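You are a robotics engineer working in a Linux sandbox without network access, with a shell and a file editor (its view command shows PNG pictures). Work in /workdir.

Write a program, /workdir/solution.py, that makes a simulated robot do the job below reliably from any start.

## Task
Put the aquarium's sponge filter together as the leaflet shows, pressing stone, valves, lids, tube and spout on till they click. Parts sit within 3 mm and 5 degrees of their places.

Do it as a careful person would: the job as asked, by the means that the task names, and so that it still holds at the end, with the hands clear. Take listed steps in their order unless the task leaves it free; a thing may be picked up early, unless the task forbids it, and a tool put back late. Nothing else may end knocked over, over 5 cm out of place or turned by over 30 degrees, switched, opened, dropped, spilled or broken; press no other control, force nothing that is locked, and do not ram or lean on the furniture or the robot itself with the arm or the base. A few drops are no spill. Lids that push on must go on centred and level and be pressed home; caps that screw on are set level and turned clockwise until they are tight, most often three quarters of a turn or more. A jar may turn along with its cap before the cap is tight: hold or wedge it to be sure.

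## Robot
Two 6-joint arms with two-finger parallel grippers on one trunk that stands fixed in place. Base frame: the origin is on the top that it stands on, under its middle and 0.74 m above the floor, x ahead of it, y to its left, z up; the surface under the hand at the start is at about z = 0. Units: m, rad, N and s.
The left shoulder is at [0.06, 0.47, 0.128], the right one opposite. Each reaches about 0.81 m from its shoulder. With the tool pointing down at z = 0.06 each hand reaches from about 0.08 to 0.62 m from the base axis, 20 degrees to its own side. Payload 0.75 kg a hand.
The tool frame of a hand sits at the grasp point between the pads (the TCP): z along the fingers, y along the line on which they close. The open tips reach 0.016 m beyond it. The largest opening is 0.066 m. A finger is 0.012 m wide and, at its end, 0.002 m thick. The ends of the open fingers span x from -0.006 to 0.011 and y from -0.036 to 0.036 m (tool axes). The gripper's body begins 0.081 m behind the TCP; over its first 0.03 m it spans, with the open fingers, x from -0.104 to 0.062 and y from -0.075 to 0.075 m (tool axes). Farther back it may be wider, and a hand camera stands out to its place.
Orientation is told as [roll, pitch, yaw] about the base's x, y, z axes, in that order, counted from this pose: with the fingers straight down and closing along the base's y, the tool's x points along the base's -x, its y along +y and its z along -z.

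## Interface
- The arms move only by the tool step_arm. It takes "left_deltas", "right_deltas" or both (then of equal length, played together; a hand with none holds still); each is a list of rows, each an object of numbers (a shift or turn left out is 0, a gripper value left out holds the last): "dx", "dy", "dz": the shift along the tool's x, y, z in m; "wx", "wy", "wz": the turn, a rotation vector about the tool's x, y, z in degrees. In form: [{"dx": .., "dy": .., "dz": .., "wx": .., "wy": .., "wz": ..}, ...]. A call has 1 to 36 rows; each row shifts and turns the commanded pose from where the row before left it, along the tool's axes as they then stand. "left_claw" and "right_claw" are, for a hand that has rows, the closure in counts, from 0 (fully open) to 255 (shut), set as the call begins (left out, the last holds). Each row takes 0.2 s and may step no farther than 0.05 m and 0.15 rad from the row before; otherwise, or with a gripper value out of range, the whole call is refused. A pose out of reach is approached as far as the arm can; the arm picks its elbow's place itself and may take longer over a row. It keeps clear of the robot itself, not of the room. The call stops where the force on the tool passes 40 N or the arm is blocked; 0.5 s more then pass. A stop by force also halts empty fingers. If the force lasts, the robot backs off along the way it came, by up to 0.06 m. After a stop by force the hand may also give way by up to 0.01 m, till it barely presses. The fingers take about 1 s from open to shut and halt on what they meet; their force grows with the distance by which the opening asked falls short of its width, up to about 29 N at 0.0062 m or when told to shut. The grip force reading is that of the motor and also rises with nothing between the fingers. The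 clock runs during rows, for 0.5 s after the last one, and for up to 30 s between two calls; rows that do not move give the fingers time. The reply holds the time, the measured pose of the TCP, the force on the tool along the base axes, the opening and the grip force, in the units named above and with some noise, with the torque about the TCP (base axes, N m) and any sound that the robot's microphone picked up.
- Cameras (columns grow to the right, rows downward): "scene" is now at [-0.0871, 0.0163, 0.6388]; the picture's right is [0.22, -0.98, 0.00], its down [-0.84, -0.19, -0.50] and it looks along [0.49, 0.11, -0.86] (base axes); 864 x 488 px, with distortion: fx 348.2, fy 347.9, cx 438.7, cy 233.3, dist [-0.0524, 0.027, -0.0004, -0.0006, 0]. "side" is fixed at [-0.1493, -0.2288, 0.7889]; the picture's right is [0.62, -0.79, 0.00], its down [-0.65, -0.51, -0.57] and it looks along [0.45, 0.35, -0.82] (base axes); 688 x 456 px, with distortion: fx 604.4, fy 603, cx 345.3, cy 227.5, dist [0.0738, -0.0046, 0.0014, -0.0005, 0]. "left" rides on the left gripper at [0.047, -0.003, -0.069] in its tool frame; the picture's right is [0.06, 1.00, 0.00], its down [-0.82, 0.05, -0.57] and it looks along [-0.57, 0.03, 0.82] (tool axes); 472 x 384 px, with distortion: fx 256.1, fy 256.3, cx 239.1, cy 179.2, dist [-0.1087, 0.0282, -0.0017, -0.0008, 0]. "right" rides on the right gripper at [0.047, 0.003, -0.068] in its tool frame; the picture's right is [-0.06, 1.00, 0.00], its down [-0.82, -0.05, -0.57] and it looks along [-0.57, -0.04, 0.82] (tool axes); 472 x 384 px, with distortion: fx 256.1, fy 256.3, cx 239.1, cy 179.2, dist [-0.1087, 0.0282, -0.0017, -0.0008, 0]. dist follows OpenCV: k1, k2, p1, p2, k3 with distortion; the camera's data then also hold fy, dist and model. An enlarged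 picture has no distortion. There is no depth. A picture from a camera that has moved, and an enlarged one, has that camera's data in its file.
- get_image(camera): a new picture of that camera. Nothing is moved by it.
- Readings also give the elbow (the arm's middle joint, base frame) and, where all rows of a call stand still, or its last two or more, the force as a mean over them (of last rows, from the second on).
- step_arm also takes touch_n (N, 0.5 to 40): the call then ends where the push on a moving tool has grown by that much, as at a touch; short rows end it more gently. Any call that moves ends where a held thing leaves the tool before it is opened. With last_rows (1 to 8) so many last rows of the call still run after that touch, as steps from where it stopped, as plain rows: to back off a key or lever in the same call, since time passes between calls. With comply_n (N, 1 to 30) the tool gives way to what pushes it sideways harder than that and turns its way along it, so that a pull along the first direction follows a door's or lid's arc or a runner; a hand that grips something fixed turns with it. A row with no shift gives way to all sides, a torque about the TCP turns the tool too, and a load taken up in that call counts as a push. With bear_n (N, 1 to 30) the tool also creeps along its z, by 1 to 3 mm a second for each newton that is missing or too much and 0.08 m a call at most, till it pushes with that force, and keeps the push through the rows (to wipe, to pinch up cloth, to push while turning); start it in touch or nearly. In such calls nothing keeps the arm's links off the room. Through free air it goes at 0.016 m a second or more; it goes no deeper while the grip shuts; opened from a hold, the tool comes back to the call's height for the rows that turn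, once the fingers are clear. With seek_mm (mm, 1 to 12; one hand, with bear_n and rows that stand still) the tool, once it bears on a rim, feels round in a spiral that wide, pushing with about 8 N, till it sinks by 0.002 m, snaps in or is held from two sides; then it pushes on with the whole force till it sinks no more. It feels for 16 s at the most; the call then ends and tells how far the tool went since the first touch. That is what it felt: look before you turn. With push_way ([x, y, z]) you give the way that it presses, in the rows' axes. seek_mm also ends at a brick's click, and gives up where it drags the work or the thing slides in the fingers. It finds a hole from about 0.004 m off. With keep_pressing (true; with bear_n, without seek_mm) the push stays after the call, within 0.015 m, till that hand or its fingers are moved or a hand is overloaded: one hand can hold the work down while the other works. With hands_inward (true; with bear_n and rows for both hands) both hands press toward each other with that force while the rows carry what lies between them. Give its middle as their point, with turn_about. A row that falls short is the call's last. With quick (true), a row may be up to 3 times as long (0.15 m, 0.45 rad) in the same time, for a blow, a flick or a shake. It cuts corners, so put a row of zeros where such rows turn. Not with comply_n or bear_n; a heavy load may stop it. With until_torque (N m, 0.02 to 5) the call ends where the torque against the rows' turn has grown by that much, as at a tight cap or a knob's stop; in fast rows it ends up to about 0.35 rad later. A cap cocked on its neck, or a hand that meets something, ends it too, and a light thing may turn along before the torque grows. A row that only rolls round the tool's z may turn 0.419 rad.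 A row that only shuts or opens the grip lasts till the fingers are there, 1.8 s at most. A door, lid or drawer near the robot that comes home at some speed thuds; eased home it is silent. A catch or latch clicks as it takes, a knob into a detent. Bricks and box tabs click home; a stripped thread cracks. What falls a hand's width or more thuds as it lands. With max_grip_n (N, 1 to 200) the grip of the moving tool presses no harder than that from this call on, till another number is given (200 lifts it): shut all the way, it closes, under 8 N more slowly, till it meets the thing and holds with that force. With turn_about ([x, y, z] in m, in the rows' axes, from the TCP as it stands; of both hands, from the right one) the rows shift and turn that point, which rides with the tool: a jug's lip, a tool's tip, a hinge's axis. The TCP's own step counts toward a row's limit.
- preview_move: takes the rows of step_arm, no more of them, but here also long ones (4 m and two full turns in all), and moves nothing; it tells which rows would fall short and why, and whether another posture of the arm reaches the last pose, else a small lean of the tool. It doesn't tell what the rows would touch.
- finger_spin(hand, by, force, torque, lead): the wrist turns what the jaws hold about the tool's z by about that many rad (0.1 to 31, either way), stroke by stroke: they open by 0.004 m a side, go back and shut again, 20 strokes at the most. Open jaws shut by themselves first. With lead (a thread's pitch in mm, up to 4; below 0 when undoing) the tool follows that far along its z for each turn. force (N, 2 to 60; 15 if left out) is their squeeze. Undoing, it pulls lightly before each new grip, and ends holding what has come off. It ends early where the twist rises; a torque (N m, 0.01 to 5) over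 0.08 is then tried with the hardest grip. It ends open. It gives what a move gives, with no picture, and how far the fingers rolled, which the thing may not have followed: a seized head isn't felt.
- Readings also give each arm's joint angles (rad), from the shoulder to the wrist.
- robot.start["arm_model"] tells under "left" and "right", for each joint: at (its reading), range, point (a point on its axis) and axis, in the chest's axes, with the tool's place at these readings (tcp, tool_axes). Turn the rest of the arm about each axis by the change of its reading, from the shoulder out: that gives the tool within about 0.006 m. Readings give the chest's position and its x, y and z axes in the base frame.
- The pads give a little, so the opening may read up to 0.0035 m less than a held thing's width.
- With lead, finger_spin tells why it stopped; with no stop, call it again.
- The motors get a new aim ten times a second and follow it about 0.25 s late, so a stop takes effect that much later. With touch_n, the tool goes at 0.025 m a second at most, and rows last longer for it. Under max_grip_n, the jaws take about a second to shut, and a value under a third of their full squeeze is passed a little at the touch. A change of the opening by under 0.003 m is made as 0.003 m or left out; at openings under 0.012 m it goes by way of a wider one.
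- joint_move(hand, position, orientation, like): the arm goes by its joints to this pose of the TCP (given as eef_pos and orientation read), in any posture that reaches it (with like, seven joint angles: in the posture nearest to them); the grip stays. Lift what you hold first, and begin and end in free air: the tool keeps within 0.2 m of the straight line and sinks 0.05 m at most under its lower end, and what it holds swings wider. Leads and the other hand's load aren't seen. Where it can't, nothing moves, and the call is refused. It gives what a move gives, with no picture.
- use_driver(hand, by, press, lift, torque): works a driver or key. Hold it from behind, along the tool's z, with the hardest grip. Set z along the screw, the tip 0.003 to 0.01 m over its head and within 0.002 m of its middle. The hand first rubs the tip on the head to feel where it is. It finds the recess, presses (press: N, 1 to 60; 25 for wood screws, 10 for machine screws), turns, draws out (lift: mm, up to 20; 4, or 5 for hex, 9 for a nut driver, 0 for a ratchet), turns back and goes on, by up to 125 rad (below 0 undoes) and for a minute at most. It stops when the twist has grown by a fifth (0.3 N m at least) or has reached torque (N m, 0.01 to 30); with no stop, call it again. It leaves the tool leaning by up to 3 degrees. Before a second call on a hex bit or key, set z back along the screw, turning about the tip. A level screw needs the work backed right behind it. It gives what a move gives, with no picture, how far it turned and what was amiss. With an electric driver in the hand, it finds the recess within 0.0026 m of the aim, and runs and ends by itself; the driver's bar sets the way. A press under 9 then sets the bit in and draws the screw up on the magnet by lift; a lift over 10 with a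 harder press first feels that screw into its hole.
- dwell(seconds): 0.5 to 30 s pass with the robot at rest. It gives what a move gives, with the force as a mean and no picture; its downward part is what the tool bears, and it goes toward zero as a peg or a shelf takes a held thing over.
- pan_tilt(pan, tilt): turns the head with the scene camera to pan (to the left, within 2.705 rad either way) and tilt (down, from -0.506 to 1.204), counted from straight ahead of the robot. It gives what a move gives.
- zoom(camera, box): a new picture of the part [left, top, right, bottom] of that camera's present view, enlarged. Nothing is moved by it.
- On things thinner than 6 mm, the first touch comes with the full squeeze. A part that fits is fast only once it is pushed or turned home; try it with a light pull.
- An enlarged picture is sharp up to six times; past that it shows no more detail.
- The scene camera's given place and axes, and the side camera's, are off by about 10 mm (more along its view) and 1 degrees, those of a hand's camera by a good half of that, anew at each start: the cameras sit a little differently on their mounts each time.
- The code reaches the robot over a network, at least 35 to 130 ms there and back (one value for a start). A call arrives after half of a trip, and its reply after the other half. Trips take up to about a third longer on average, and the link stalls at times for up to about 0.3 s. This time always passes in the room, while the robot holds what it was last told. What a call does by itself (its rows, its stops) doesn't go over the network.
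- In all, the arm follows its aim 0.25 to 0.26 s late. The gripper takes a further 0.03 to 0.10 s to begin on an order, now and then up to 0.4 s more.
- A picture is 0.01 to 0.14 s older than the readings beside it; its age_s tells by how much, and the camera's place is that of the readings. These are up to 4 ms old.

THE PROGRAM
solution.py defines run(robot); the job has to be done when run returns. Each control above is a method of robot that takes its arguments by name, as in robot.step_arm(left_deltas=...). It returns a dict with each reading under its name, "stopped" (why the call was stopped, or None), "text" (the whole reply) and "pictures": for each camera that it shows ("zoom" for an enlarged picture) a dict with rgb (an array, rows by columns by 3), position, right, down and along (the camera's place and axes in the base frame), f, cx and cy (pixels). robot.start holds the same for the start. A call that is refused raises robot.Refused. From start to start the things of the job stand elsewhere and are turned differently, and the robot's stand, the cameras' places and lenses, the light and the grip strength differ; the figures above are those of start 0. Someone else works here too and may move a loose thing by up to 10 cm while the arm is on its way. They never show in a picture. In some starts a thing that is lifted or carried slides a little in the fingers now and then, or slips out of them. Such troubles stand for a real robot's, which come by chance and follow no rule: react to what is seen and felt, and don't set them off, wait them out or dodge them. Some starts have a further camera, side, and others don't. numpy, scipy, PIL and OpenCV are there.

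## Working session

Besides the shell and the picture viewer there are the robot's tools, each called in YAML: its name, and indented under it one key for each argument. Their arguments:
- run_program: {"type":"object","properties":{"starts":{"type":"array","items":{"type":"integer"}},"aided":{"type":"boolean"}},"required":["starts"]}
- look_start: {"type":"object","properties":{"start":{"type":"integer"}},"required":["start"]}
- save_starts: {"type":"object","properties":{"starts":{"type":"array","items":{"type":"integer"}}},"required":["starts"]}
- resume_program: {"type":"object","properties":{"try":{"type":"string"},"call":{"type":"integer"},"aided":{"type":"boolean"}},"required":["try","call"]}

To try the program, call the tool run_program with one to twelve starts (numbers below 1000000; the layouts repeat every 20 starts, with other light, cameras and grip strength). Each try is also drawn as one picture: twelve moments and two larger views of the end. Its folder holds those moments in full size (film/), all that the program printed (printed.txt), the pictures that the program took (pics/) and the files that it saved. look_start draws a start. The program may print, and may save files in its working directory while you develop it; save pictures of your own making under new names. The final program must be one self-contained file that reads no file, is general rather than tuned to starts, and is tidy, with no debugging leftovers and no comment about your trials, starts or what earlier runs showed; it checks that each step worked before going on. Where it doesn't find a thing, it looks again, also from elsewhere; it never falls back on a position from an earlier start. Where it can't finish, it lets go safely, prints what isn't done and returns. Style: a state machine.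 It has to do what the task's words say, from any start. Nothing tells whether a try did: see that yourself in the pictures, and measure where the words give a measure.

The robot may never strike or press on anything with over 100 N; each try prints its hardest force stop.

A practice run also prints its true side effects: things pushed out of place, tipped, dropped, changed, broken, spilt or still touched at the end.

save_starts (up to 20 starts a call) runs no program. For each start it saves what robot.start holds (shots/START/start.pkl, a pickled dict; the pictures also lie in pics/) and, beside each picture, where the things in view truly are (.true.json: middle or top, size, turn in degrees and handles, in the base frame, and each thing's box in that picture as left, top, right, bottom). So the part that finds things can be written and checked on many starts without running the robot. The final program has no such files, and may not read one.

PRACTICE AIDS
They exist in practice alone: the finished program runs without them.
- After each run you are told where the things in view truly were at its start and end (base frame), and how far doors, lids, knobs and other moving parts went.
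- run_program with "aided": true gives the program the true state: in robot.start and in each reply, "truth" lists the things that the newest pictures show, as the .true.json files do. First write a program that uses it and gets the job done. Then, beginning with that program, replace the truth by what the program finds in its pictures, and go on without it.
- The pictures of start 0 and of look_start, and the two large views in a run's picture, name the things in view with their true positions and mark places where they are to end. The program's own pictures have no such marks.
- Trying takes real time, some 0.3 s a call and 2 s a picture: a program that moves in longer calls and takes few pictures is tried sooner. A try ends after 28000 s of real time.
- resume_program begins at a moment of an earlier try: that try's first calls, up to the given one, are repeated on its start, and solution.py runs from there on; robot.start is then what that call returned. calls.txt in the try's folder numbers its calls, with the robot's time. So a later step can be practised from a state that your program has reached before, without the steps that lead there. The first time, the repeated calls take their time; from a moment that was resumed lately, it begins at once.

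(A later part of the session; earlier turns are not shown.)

```bash
cd /workdir && ls -la . src dev runs && wc -l src/* && cat src/10_geometry.py src/20_shape.py
```

```text
.:
total 64
drwxr-xr-x  8 agent agent  4096 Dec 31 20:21 .
drwxr-xr-x 22 root  root   4096 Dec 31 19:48 ..
drwxr-xr-x  2 agent agent  4096 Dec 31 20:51 dev
drwxr-xr-x  2 agent agent  4096 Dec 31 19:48 pics
drwxr-xr-x 21 agent agent  4096 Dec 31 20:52 runs
drwxr-xr-x 22 agent agent  4096 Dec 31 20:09 shots
-rw-r--r--  1 agent agent 31916 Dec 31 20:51 solution.py
drwxr-xr-x  2 agent agent  4096 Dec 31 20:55 src
drwxr-xr-x  3 agent agent  4096 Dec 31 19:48 start0

dev:
total 76
drwxr-xr-x 2 agent agent 4096 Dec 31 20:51 .
drwxr-xr-x 8 agent agent 4096 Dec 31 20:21 ..
-rw-r--r-- 1 agent agent  678 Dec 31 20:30 an1.py
-rw-r--r-- 1 agent agent 1968 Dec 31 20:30 an2.py
-rw-r--r-- 1 agent agent 2355 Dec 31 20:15 base.py
-rw-r--r-- 1 agent agent  304 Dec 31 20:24 build.py
-rw-r--r-- 1 agent agent 2831 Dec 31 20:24 e5.py
-rw-r--r-- 1 agent agent 1333 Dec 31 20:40 e6.py
-rw-r--r-- 1 agent agent 1176 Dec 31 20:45 e7.py
-rw-r--r-- 1 agent agent 1493 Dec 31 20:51 e8.py
-rw-r--r-- 1 agent agent 2325 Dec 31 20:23 fit_finger.py
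-rw-r--r-- 1 agent agent 1659 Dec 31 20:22 fit_foot.py
-rw-r--r-- 1 agent agent 4200 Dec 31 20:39 fit_parts.py
-rw-r--r-- 1 agent agent 1133 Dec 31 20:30 io_.py
-rw-r--r-- 1 agent agent 1396 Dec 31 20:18 kin0.py
-rw-r--r-- 1 agent agent  786 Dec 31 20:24 logw.py
-rw-r--r-- 1 agent agent  765 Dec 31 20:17 mont.py
-rw-r--r-- 1 agent agent 3611 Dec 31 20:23 shapefit.py

runs:
total 84
drwxr-xr-x 21 agent agent 4096 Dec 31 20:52 .
drwxr-xr-x  8 agent agent 4096 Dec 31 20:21 ..
drwxr-xr-x  4 agent agent 4096 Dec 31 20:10 002_start0
drwxr-xr-x  4 agent agent 4096 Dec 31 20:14 003_start0
drwxr-xr-x  4 agent agent 4096 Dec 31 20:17 004_start0
drwxr-xr-x  4 agent agent 4096 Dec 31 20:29 005_start0
drwxr-xr-x  4 agent agent 4096 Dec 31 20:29 005_start3
drwxr-xr-x  4 agent agent 4096 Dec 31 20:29 005_start8
drwxr-xr-x  4 agent agent 4096 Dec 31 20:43 006_start0
drwxr-xr-x  4 agent agent 4096 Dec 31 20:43 006_start3
drwxr-xr-x  4 agent agent 4096 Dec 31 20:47 007_start0
drwxr-xr-x  4 agent agent 4096 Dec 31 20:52 008_start20
drwxr-xr-x  4 agent agent 4096 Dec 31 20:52 008_start21
drwxr-xr-x  4 agent agent 4096 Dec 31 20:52 008_start22
drwxr-xr-x  4 agent agent 4096 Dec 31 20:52 008_start23
drwxr-xr-x  4 agent agent 4096 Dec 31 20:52 008_start24
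drwxr-xr-x  4 agent agent 4096 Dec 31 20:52 008_start25
drwxr-xr-x  4 agent agent 4096 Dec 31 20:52 008_start26
drwxr-xr-x  4 agent agent 4096 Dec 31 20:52 008_start27
drwxr-xr-x  4 agent agent 4096 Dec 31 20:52 008_start28
drwxr-xr-x  4 agent agent 4096 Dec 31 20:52 008_start29

src:
total 72
drwxr-xr-x 2 agent agent  4096 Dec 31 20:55 .
drwxr-xr-x 8 agent agent  4096 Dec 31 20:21 ..
-rw-r--r-- 1 agent agent  2783 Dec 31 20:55 10_geometry.py
-rw-r--r-- 1 agent agent  6611 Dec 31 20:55 20_shape.py
-rw-r--r-- 1 agent agent  4423 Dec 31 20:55 25_parts.py
-rw-r--r-- 1 agent agent  2965 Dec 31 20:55 26_kinds.py
-rw-r--r-- 1 agent agent 10812 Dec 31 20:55 30_picture.py
-rw-r--r-- 1 agent agent  6727 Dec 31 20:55 40_chart.py
-rw-r--r-- 1 agent agent  7733 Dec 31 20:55 50_arm.py
-rw-r--r-- 1 agent agent  5745 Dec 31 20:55 55_hand.py
-rw-r--r-- 1 agent agent  3221 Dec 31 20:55 60_terrain.py
  107 src/10_geometry.py
  134 src/20_shape.py
  123 src/25_parts.py
   57 src/26_kinds.py
  221 src/30_picture.py
  153 src/40_chart.py
  154 src/50_arm.py
  120 src/55_hand.py
   68 src/60_terrain.py
 1137 total
import itertools

import cv2
import numpy as np
from scipy.linalg import block_diag
from scipy.spatial import ConvexHull
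from scipy.spatial.transform import Rotation

MM = 0.001
DEG = np.pi / 180
UP = np.array([0.0, 0.0, 1.0])
TOOL_DOWN = np.diag([-1.0, 1.0, -1.0])


# ---------------------------------------------------------------------------
# Rigid frames (4 x 4 matrices)
# ---------------------------------------------------------------------------

def turn(vector):
    return cv2.Rodrigues(np.asarray(vector, float))[0]


def turn_vector(matrix):
    return Rotation.from_matrix(matrix).as_rotvec()


def frame(position=(0, 0, 0), axes=None):
    out = np.eye(4)
    out[:3, 3] = position
    if axes is not None:
        out[:3, :3] = axes
    return out


def upright(position, yaw=0.0):
    return frame(position, turn(yaw * UP))


def inverse(pose):
    return frame(-pose[:3, :3].T @ pose[:3, 3], pose[:3, :3].T)


def carry(pose, points):
    return np.asarray(points, float) @ pose[:3, :3].T + pose[:3, 3]


def nudged(pose, twist):
    """The pose shifted by twist[:3] and turned about its own origin by twist[3:]."""
    return frame(pose[:3, 3] + twist[:3], turn(twist[3:]) @ pose[:3, :3])


def twist_between(start, end):
    return np.r_[end[:3, 3] - start[:3, 3], turn_vector(end[:3, :3] @ start[:3, :3].T)]


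def unit(vectors):
    return vectors / (np.linalg.norm(vectors, axis=-1, keepdims=True) + 1e-12)


def wrap(angle):
    return (angle + np.pi) % (2 * np.pi) - np.pi


def yaw_of(pose):
    return np.arctan2(pose[1, 0] - pose[0, 1], pose[0, 0] + pose[1, 1])


def tilt_of(pose):
    return np.arccos(np.clip(pose[2, 2], -1, 1))


def shortest_turn(start, end):
    """The rotation matrix that takes one unit vector to another."""
    axis = np.cross(start, end)
    return turn(unit(axis) * np.arctan2(np.linalg.norm(axis), start @ end))


def lever(arm):
    """The matrix that tells a twist about one point as a twist about a point `arm` farther on."""
    out = np.eye(6)
    out[:3, 3:] = np.cross(arm, np.eye(3))
    return out


def both(axes):
    """The rotation applied to both halves of a twist."""
    return block_diag(axes, axes)


def scatter(shifts, turns):
    """A covariance from standard deviations in millimetres and degrees."""
    return np.diag(np.r_[np.ones(3) * shifts * MM, np.ones(3) * turns * DEG] ** 2)


def raised(pose, height):
    return frame(height * UP) @ pose


def swung(pose, axes, pivot):
    """The pose turned by the rotation matrix about a point."""
    return frame(pivot - axes @ pivot, axes) @ pose


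def across(axis):
    """Two unit vectors square to the axis and to each other."""
    first = unit(np.cross([0.0, 1.0, 0.0] if abs(axis[1]) < 0.9 else UP, axis))
    return first, np.cross(axis, first)


# ---------------------------------------------------------------------------
# Shapes: edges to match in pictures, and solids that hide them
# ---------------------------------------------------------------------------

class Shape:
    """A rigid thing in its own frame. The building methods take millimetres."""

    SKIN = 0.12 * MM

    def __init__(self, spacing=1.5):
        self.spacing = spacing * MM
        self.points = np.zeros((0, 3))
        self.tangents = np.zeros((0, 3))
        self.barrels = []   # (start, end, radius): round sides, outlined anew for each viewpoint
        self.tubes = []     # (start, end, radius, bore)
        self.hulls = []     # rows of (normal, offset) of a convex solid
        self.lumps = []     # corner points that enclose each solid

    def _add(self, points, tangents):
        self.points = np.vstack([self.points, points])
        self.tangents = np.vstack([self.tangents, unit(tangents)])

    def line(self, start, end):
        start, end = np.multiply(start, MM), np.multiply(end, MM)
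        count = max(2, int(round(np.linalg.norm(end - start) / self.spacing)))
        share = (np.arange(count)[:, None] + 0.5) / count
        self._add(start + share * (end - start), np.tile(end - start, (count, 1)))

    def circle(self, centre, radius, axis=UP, flutes=0, depth=0.0):
        """A circle, or a scalloped one whose notches lie `depth` inside the radius."""
        count = 6 * flutes or max(12, int(2 * np.pi * radius * MM / self.spacing))
        first, second = across(np.asarray(axis, float))

        def at(angle):
            reach = radius - depth * (1 - np.abs(np.cos(flutes * angle / 2)))
            ring = np.cos(angle)[:, None] * first + np.sin(angle)[:, None] * second
            return (np.asarray(centre) + reach[:, None] * ring) * MM

        angles = (np.arange(count) + 0.5) * 2 * np.pi / count
        self._add(at(angles), at(angles + 1e-3) - at(angles))

    def barrel(self, start, end, radius):
        start, end = np.array(start, float), np.array(end, float)
        self.barrels.append((start * MM, end * MM, radius * MM))
        self._enclose(start, end, radius)

    def cylinder(self, start, end, radius, bore=0.0, ends=(True, True), sides=True):
        start, end = np.array(start, float), np.array(end, float)
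        self.tubes.append((start * MM, end * MM, radius * MM, bore * MM))
        if sides:
            self.barrel(start, end, radius)
        else:
            self._enclose(start, end, radius)
        for centre, drawn in zip((start, end), ends):
            if drawn:
                self.circle(centre, radius, unit(end - start))
        if bore and ends[1]:
            self.circle(end, bore, unit(end - start))

    def post(self, low, high, radius, bore=0.0, at=(0, 0), **options):
        self.cylinder((*at, low), (*at, high), radius, bore, **options)

    def bend(self, centre, start, end, radius):
        """A quarter turn of pipe about the centre, from one spoke to the other."""
        angles = np.linspace(0, np.pi / 2, 13)[:, None]
        spine = np.asarray(centre) + np.cos(angles) * start + np.sin(angles) * end
        for first, second in zip(spine, spine[1:]):
            self.barrel(first, second, radius)
        for first, second in zip(spine[::3], spine[3::3]):
            self.tubes.append((first * MM, second * MM, (radius - 0.5) * MM, 0.0))

    def hull(self, corners):
        planes = ConvexHull(np.multiply(corners, MM)).equations
        self.hulls.append(np.unique(planes.round(7), axis=0))
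        self.lumps.append(np.multiply(corners, MM))

    def _enclose(self, start, end, radius):
        angles = np.arange(12) * np.pi / 6
        ring = radius * np.c_[np.cos(angles), np.sin(angles)] @ across(unit(end - start))
        self.lumps.append(np.vstack([start + ring, end + ring]) * MM)

    def outline(self, eye):
        """Points and tangents of all edges, as seen from the eye (own frame)."""
        points, tangents = [self.points], [self.tangents]
        for start, end, radius in self.barrels:
            length = np.linalg.norm(end - start)
            axis = (end - start) / length
            toward = eye - start - axis * ((eye - start) @ axis)
            ratio = min(radius / (np.linalg.norm(toward) + 1e-9), 1.0)
            toward = unit(toward)
            count = max(1, int(round(length / self.spacing)))
            spine = start + (np.arange(count)[:, None] + 0.5) / count * (end - start)
            for side in (-1, 1):
                aside = side * np.sqrt(1 - ratio ** 2) * np.cross(axis, toward)
                points.append(spine + radius * (ratio * toward + aside))
                tangents.append(np.tile(axis, (count, 1)))
        return np.vstack(points), np.vstack(tangents)

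    def hides(self, eye, points, grow=-SKIN):
        """Which of the points (own frame) lie behind the solids, grown by so much."""
        rays = points - eye
        hidden = np.zeros(len(points), bool)
        for start, end, radius, bore in self.tubes:
            length = np.linalg.norm(end - start)
            axis = (end - start) / length
            height, rise = (eye - start) @ axis, rays @ axis + 1e-12
            low, high = (-grow - height) / rise, (length + grow - height) / rise
            flat_eye, flat_rays = eye - start - height * axis, rays - rise[:, None] * axis
            enter, leave = self._within(flat_eye, flat_rays, radius + grow)
            enter = np.maximum(np.maximum(enter, np.minimum(low, high)), 0)
            leave = np.minimum(np.minimum(leave, np.maximum(low, high)), 1)
            blocked = enter < leave
            if bore:
                into, out_of = self._within(flat_eye, flat_rays, max(bore - grow, 0))
                blocked &= ~((into <= enter) & (leave <= out_of))
            hidden |= blocked
        for planes in self.hulls:
            pace = rays @ planes[:, :3].T + 1e-12
            crossing = (grow - planes[:, 3] - planes[:, :3] @ eye) / pace
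            enter = np.where(pace < 0, crossing, 0).max(axis=1)
            leave = np.where(pace > 0, crossing, 1).min(axis=1)
            hidden |= np.maximum(enter, 0) < np.minimum(leave, 1)
        return hidden

    @staticmethod
    def _within(origin, rays, radius):
        """The stretch of each ray that lies within the radius of zero."""
        square = (rays * rays).sum(axis=1) + 1e-18
        middle = -(rays @ origin) / square
        spread = middle ** 2 - (origin @ origin - radius ** 2) / square
        half = np.where(spread > 0, np.sqrt(np.abs(spread)), -1.0)
        return middle - half, middle + half
```

```bash
cd /workdir && cat src/25_parts.py src/26_kinds.py src/30_picture.py
```

```text
# ---------------------------------------------------------------------------
# The filter's parts (millimetres; origin in the middle of the underside)
# ---------------------------------------------------------------------------

CUP_OFFSET = 54.0
BARB_OFFSET = -33.1


def foot_shape():
    shape = Shape(2.5)
    length, width, height, round_off = 86.8, 41.8, 11.5, 3.2
    for level, side in itertools.product((round_off, height - round_off), (-1, 1)):
        shape.cylinder((-length, side * width, level), (length, side * width, level), round_off, ends=(0, 0))
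        shape.cylinder((side * length, -width, level), (side * length, width, level), round_off, ends=(0, 0))
    core = np.array([length, width, height / 2 - round_off])
    shape.hull([np.multiply(corner, core + round_off * way) + (0, 0, height / 2)
                for corner in itertools.product((-1, 1), repeat=3) for way in np.eye(3)])
    for x in (-CUP_OFFSET, CUP_OFFSET):
        shape.post(height, 38, 23.8, 21.35, at=(x, 0))
        shape.circle((x, 0, height), 21.35)
    shape.post(height, 35.9, 17.0, 13.65)
    shape.post(height, 24.2, 13.65, ends=(0, 1), sides=False)
    shape.post(24.2, 33.9, 1.4)
    shape.post(height, 23.9, 7.0, at=(0, BARB_OFFSET))
    shape.post(23.9, 32.8, 2.45, at=(0, BARB_OFFSET))
    return shape


def tray_shape(rim):
    shape = Shape(5.0)
    for quarter in range(4):
        side = turn(quarter * np.pi / 2 * UP)
        for reach, level in ((100.0, rim), (97.0, rim), (98.5, 0.5)):
            shape.line(side @ (-86, reach, level), side @ (86, reach, level))
        shape.hull([side @ (x, y, z) for x in (-90, 90) for y in (97.0, 98.5) for z in (0, rim)])
    return shape


def stone_shape():
    shape = Shape(1.0)
    shape.post(0.8, 29.2, 7.4, ends=(1, 0))
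    shape.post(29.2, 30.0, 6.6, ends=(0, 1), sides=False)
    return shape


def air_valve_shape():
    shape = Shape(0.9)
    shape.post(0.5, 25.0, 6.85)
    shape.post(25.0, 32.5, 2.32, ends=(1, 0))
    shape.cylinder((0, -8.9, 16.2), (0, -11.9, 16.2), 4.85)
    shape.cylinder((0, -6.8, 16.2), (0, -8.9, 16.2), 1.95, ends=(0, 0))
    return shape


def check_valve_shape():
    shape = Shape(0.9)
    shape.post(0.5, 27.0, 6.85)
    shape.post(11.95, 16.25, 7.15)
    shape.post(27.0, 35.0, 2.5, ends=(1, 0))
    return shape


def ceramic_shape():
    shape = Shape(2.0)
    shape.post(1.5, 34.4, 19.95)
    shape.post(34.4, 36.0, 18.45, 5.85, ends=(0, 1), sides=False)
    return shape


def lid_shape():
    shape = Shape(2.0)
    shape.post(0.0, 21.1, 26.55)
    shape.post(21.1, 23.8, 20.0, ends=(0, 0), sides=False)
    shape.post(23.8, 88.0, 8.08, ends=(1, 0))
    shape.post(88.0, 95.0, 5.0, ends=(0, 1), sides=False)
    return shape


def sponge_shape(flutes):
    shape = Shape(2.0)
    shape.post(0.0, 65.0, 23.6, 9.2, ends=(0, 0), sides=False)
    shape.barrel((0, 0, 0), (0, 0, 65), 25.7)
    shape.circle((0, 0, 0), 26.1, flutes=flutes, depth=2.15)
    shape.circle((0, 0, 65), 26.1, flutes=flutes, depth=2.15)
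    shape.circle((0, 0, 65), 9.15, flutes=flutes, depth=0.65)
    return shape


def tube_shape():
    shape = Shape(2.0)
    shape.post(0.0, 140.0, 12.55)
    shape.circle((0, 0, 10.3), 12.55)
    shape.circle((0, 0, 16.0), 12.55)
    return shape


def spout_shape():
    shape = Shape(1.5)
    shape.post(0.0, 18.1, 15.0)
    shape.post(18.1, 25.9, 12.1, ends=(1, 0))
    shape.bend((0, -9.8, 25.9), np.array([0, 9.8, 0]), np.array([0, 0, 9.8]), 12.1)
    shape.cylinder((0, -9.8, 35.7), (0, -31.1, 35.7), 12.1, ends=(0, 1))
    return shape


def finger_shape(gap):
    """Both fingers in the tool's frame: the edges that the hand's camera sees, and their bulk."""
    shape = Shape(1.0)
    for side in (-1, 1):
        def spot(x, y, z):
            return x, side * (gap / MM / 2 + y), z

        near, far, outer = spot(8.95, 0.1, 15.84), spot(-0.83, 0, 15.5), spot(8.95, 1.8, 15.84)
        back, inner = spot(13.6, 12.6, -8), spot(-13.84, 3.6, -20)
        for start, end in ((near, far), (near, outer), (outer, back), (far, inner)):
            shape.line(start, end)
        shape.hull([near, far, outer, spot(-0.83, 1.8, 15.5), spot(19.8, 27, -40), spot(19.8, 5.6, -40),
                    spot(-21.2, 5.6, -40), spot(-21.2, 27, -40)])
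        shape.hull([spot(x, y, z) for x, z in ((17, -22), (25, -38), (25, -65), (-22, -65), (-15, -22))
                    for y in (4, 32)])
    return shape


class Kind:
    """A sort of thing: its shape, and how it is held (millimetres, newtons)."""

    def __init__(self, name, shape, hold=0.0, width=0.0, squeeze=200.0, period=0.0, keyed=False):
        self.name, self.shape = name, shape
        self.hold = hold * MM        # height of the TCP over the underside
        self.width = width * MM      # between the pads
        self.squeeze = squeeze
        self.period = period * DEG   # turn after which it looks the same; 0 for a round thing
        self.keyed = keyed           # whether it has to face a certain way on the foot
        self.corners = np.vstack(shape.lumps)
        self.middle = (self.corners.min(axis=0) + self.corners.max(axis=0)) / 2
        self.extent = np.linalg.norm(self.corners - self.middle, axis=1).max()
        self.height = self.corners[:, 2].max()
        self.radius = np.linalg.norm(self.corners[:, :2], axis=1).max()


FOOT = Kind("foot", foot_shape(), period=360)
LOW_TRAY = Kind("small parts tray", tray_shape(12.0), period=90)
DEEP_TRAY = Kind("rinsing tray", tray_shape(22.0), period=90)
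STONE = Kind("air stone", stone_shape(), hold=30, width=14)
AIR_VALVE = Kind("air valve", air_valve_shape(), hold=24, width=13, period=360, keyed=True)
CHECK_VALVE = Kind("check valve", check_valve_shape(), hold=24, width=13)
CERAMIC = Kind("ceramic block", ceramic_shape(), hold=43, width=39)
LID = Kind("strainer lid", lid_shape(), hold=45, width=16)
BLACK_SPONGE = Kind("black sponge", sponge_shape(8), hold=56, width=50, squeeze=8, period=45)
BLUE_SPONGE = Kind("blue sponge", sponge_shape(12), hold=56, width=50, squeeze=8, period=30)
TUBE = Kind("lift tube", tube_shape(), hold=110, width=24)
SPOUT = Kind("spout", spout_shape(), hold=22, width=30, period=360, keyed=True)


class Step:
    """One part of the leaflet and its place on the foot (millimetres)."""

    def __init__(self, kind, seat, travel, host=None, clicks=True):
        self.kind, self.host, self.clicks = kind, host, clicks
        self.seat = frame(np.multiply(seat, MM))
        self.travel = travel * MM    # from where it can first touch down to its seat
        self.part = None
        self.done = False


def leaflet():
    """The steps in their order. Knob and outlet point along the foot's -y, as their own -y do."""
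    stone = Step(STONE, (0, 0, 24.2), 9.7)
    air_valve = Step(AIR_VALVE, (0, BARB_OFFSET, 23.9), 9.0)
    check_valve = Step(CHECK_VALVE, (0, BARB_OFFSET, 48.9), 9.0, air_valve)
    sides = (-CUP_OFFSET, CUP_OFFSET)
    ceramics = [Step(CERAMIC, (x, 0, 11.5), 26.5, clicks=False) for x in sides]
    lids = [Step(LID, (x, 0, 28.0), 19.5) for x in sides]
    sponges = [Step(kind, (x, 0, 52.0), 71.0, lid, clicks=False)
               for kind, x, lid in zip((BLACK_SPONGE, BLUE_SPONGE), sides, lids)]
    tube = Step(TUBE, (0, 0, 24.2), 30.0)
    spout = Step(SPOUT, (0, 0, 150.0), 14.2, tube)
    return [stone, air_valve, check_valve, *ceramics, *lids, *sponges, tube, spout]


# ---------------------------------------------------------------------------
# Pictures, and fitting a shape's edges to them
# ---------------------------------------------------------------------------

class Picture:
    """An undistorted picture and the pose of its camera."""

    BINS = 8
    CHANNELS = np.array([[0.3, 0.4, 0.3], [1.0, -1.0, 0.0], [0.35, 0.35, -0.7]], np.float32)

    def __init__(self, data, source=None):
        self.source = source
        self.rgb = np.ascontiguousarray(data["rgb"])
        self.size = np.array(self.rgb.shape[1::-1])
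        self.focal = float(data["f"])
        self.centre = np.array([data["cx"], data["cy"]], float)
        axes = np.array([data["right"], data["down"], data["along"]], float).T
        self.pose = frame(data["position"], Rotation.from_matrix(axes).as_matrix())
        self.features = cv2.transform(self.rgb.astype(np.float32), self.CHANNELS)
        self._cache = {}

    @property
    def eye(self):
        return self.pose[:3, 3]

    def project(self, points):
        """Pixels and depths of the points."""
        local = (np.asarray(points, float) - self.eye) @ self.pose[:3, :3]
        depth = np.maximum(local[..., 2], 1e-3)
        return self.centre + self.focal * local[..., :2] / depth[..., None], depth

    def rays(self, pixels):
        flat = (np.asarray(pixels, float) - self.centre) / self.focal
        return unit(np.concatenate([flat, np.ones_like(flat[..., :1])], axis=-1) @ self.pose[:3, :3].T)

    def on_level(self, pixels, height):
        rays = self.rays(pixels)
        return self.eye + rays * ((height - self.eye[2]) / rays[..., 2:])

    def contains(self, pixels, margin=3):
        return ((pixels >= margin) & (pixels <= self.size - 1 - margin)).all(axis=-1)

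    def smoothed(self, blur):
        """The blurred colour channels, and the slope that the grain alone gives them."""
        if ("smooth", blur) not in self._cache:
            smooth = cv2.GaussianBlur(self.features, (0, 0), blur)
            slope = np.linalg.norm(smooth[::3, 2::3] - smooth[::3, :-2:3], axis=2) / 2
            self._cache["smooth", blur] = smooth, np.percentile(slope, 40) + 0.15 / blur
        return self._cache["smooth", blur]

    def edge_maps(self, shrink):
        """For each direction of the normal, how much of an edge lies near each (coarse) pixel."""
        if ("edges", shrink) not in self._cache:
            smooth, grain = self.smoothed(1.0 if shrink < 3 else 2.0)
            gx = cv2.Sobel(smooth, cv2.CV_32F, 1, 0, scale=0.125)
            gy = cv2.Sobel(smooth, cv2.CV_32F, 0, 1, scale=0.125)
            xx, xy, yy = (gx * gx).sum(2), (gx * gy).sum(2), (gy * gy).sum(2)
            heading = 0.5 * np.arctan2(2 * xy, xx - yy)
            strength = (xx + yy) / (xx + yy + (5 * grain) ** 2)
            maps = []
            for index in range(self.BINS):
                fine = strength * np.cos(heading - np.float32(index * np.pi / self.BINS)) ** 8
                fine = cv2.blur(cv2.dilate(fine, np.ones((shrink | 1,) * 2, np.uint8)), (shrink | 1,) * 2)
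                maps.append(fine[::shrink, ::shrink])
            self._cache["edges", shrink] = np.array(maps)
        return self._cache["edges", shrink]

    def edge_peaks(self, pixels, normals, reach, blur):
        """Offsets (pixels) and strengths (0 to 1) of the edges met along each normal."""
        smooth, grain = self.smoothed(blur)
        pitch = blur / 2
        steps = np.arange(-int(reach / pitch) - 3, int(reach / pitch) + 4) * pitch
        tangents = normals[:, ::-1] * [-1, 1]
        profile = 0
        for aside in (-1.5, 0, 1.5):
            spots = (pixels + aside * tangents)[:, None] + steps[:, None] * normals[:, None]
            profile = profile + cv2.remap(smooth, spots.astype(np.float32), None, cv2.INTER_LINEAR,
                                          borderMode=cv2.BORDER_REPLICATE)
        slope = np.linalg.norm(profile[:, 2:] - profile[:, :-2], axis=2) / (6 * pitch)
        before, middle, after = slope[:, :-2], slope[:, 1:-1], slope[:, 2:]
        bend = np.minimum(before - 2 * middle + after, -1e-6)
        offsets = steps[2:-2] + pitch * np.clip(0.5 * (before - after) / bend, -0.5, 0.5)
        peak = (middle > before) & (middle >= after)
        return offsets, peak * middle ** 2 / (middle ** 2 + (4 * grain) ** 2)


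class EdgeSamples:
    """The visible edge points of a posed shape in one picture."""

    def __init__(self, shape, pose, picture, blockers=()):
        own_eye = carry(inverse(pose), picture.eye)
        points, tangents = shape.outline(own_eye)
        world = carry(pose, points)
        pixels, depth = picture.project(world)
        keep = picture.contains(pixels) & (depth > 0.015)
        keep[keep] = ~shape.hides(own_eye, points[keep])
        keep[keep] = ~blocked(blockers, picture.eye, world[keep])
        ahead = picture.project(world + 1e-4 * tangents @ pose[:3, :3].T)[0] - pixels
        keep &= np.linalg.norm(ahead, axis=1) > 1.5e-5 * picture.focal / depth
        self.picture, self.kept = picture, keep
        self.world, self.pixels, self.depth = world[keep], pixels[keep], depth[keep]
        self.normals = unit(ahead[keep])[:, ::-1] * [-1, 1]
        self.scale = picture.focal / self.depth
        lean = -((self.pixels - picture.centre) * self.normals).sum(axis=1) / picture.focal
        self.push = np.c_[self.normals, lean] @ picture.pose[:3, :3].T
        self.jacobian = np.c_[self.push, np.cross(self.world - pose[:3, 3], self.push)]

    def __len__(self):
        return len(self.pixels)

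    def peaks(self, reach):
        """Edges near each point: offsets (metres at the point's depth) and strengths."""
        span = reach * np.median(self.scale)
        blur = 1.0 if span < 10 else 2.0
        offsets, strengths = self.picture.edge_peaks(self.pixels, self.normals, span, blur)
        best = np.argsort(-strengths, axis=1)[:, :5]
        return (np.take_along_axis(offsets, best, 1) / self.scale[:, None],
                np.take_along_axis(strengths, best, 1))


def blocked(blockers, eye, points):
    """Which points are hidden by any of the (shape, pose, margin) blockers."""
    hidden = np.zeros(len(points), bool)
    for shape, pose, margin in blockers:
        back = inverse(pose)
        hidden |= shape.hides(carry(back, eye), carry(back, points), margin)
    return hidden


class Fit:
    """A pose, its covariance, and the share of the visible edges that the pictures bear out."""

    def __init__(self, pose, covariance, support=0.0, count=0, surprise=0.0):
        self.pose, self.covariance = pose, covariance
        self.support, self.count, self.surprise = support, count, surprise

    @property
    def merit(self):
        return self.support - self.surprise / (4.0 * max(self.count, 30))

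    @property
    def credible(self):
        return self.count >= 20 and self.support > 0.42 and self.surprise < 45


def match_edges(offsets, strengths, expected, width):
    """The most credible edge for each point: its offset and its weight."""
    credit = strengths * np.exp(-0.5 * ((offsets - expected[:, None]) / width[:, None]) ** 2)
    best = credit.argmax(axis=1)[:, None]
    return np.take_along_axis(offsets, best, 1)[:, 0], np.take_along_axis(credit, best, 1)[:, 0]


def refine(shape, pose, prior, spread, pictures, blockers=(), widths=(1.2, 0.7, 0.4, 0.25, 0.2)):
    """Move the pose till the shape's edges lie on the pictures' edges.

    `prior` and `spread` are the pose expected and its covariance; `widths` are the
    distances (mm) over which edges attract, from pass to pass.
    """
    firmness = np.linalg.inv(spread)
    fit = Fit(pose, spread)
    for width in widths:
        parts = [s for s in (EdgeSamples(shape, pose, p, blockers) for p in pictures) if len(s) > 3]
        if not parts:
            return Fit(pose, spread)
        ranges = [np.maximum(width * MM, 0.8 / s.scale) for s in parts]
        found = [s.peaks(3 * np.median(r)) for s, r in zip(parts, ranges)]
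        offsets, strengths = np.vstack([f[0] for f in found]), np.vstack([f[1] for f in found])
        jacobian, ranges = np.vstack([s.jacobian for s in parts]), np.concatenate(ranges)
        moved, step = twist_between(prior, pose), np.zeros(6)
        for _ in range(6):
            seen, credit = match_edges(offsets, strengths, jacobian @ step, ranges)
            weighted = jacobian.T * (credit / (2 * ranges) ** 2)
            information = weighted @ jacobian + firmness
            step = np.linalg.solve(information, weighted @ seen - firmness @ moved)
        pose = nudged(pose, step)
        moved = twist_between(prior, pose)
        fit = Fit(pose, np.linalg.inv(information), credit.mean(), len(credit), moved @ firmness @ moved)
    return fit


def shift_scores(maps, layers, pixels, radius):
    """The mean of maps[layer] at the pixels, for each shift within the radius."""
    size = 2 * radius + 1
    padded = np.pad(maps, ((0, 0), (radius, radius), (radius, radius)))
    columns, rows = np.clip(np.round(pixels).astype(int), 0, np.array(maps.shape[:0:-1]) - 1).T
    total = np.zeros((size, size), np.float32)
    for layer, row, column in zip(layers, rows, columns):
        total += padded[layer, row:row + size, column:column + size]
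    return total / max(len(rows), 1)


def summits(scores, count, apart):
    """Rows and columns of the highest separate peaks."""
    peak = scores >= cv2.dilate(scores, np.ones((2 * apart + 1,) * 2, np.uint8))
    rows, columns = np.nonzero(peak & (scores > 0))
    order = np.argsort(-scores[rows, columns])[:count]
    return list(zip(rows[order], columns[order]))


def slide(shape, poses, picture, blockers, reach, count=3, grain=1.0 * MM):
    """Swing each pose about the camera to where its edges match; the best few results."""
    results = []
    for pose in poses:
        samples = EdgeSamples(shape, pose, picture, blockers)
        if len(samples) < 10:
            continue
        scale = np.median(samples.scale)
        shrink = int(np.clip(round(grain * scale), 1, 6))
        radius = max(2, int(reach * scale / shrink))
        heading = np.arctan2(samples.normals[:, 1], samples.normals[:, 0])
        layers = np.round(heading / np.pi * Picture.BINS).astype(int) % Picture.BINS
        scores = shift_scores(picture.edge_maps(shrink), layers, samples.pixels / shrink, radius)
        middle = samples.pixels.mean(axis=0)
        for row, column in summits(scores, count, 2):
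            shift = (np.array([column, row]) - radius) * shrink
            swing = shortest_turn(picture.rays(middle), picture.rays(middle + shift))
            results.append((scores[row, column], swung(pose, swing, picture.eye)))
    results.sort(key=lambda result: -result[0])
    return [pose for _, pose in results[:count]]
```

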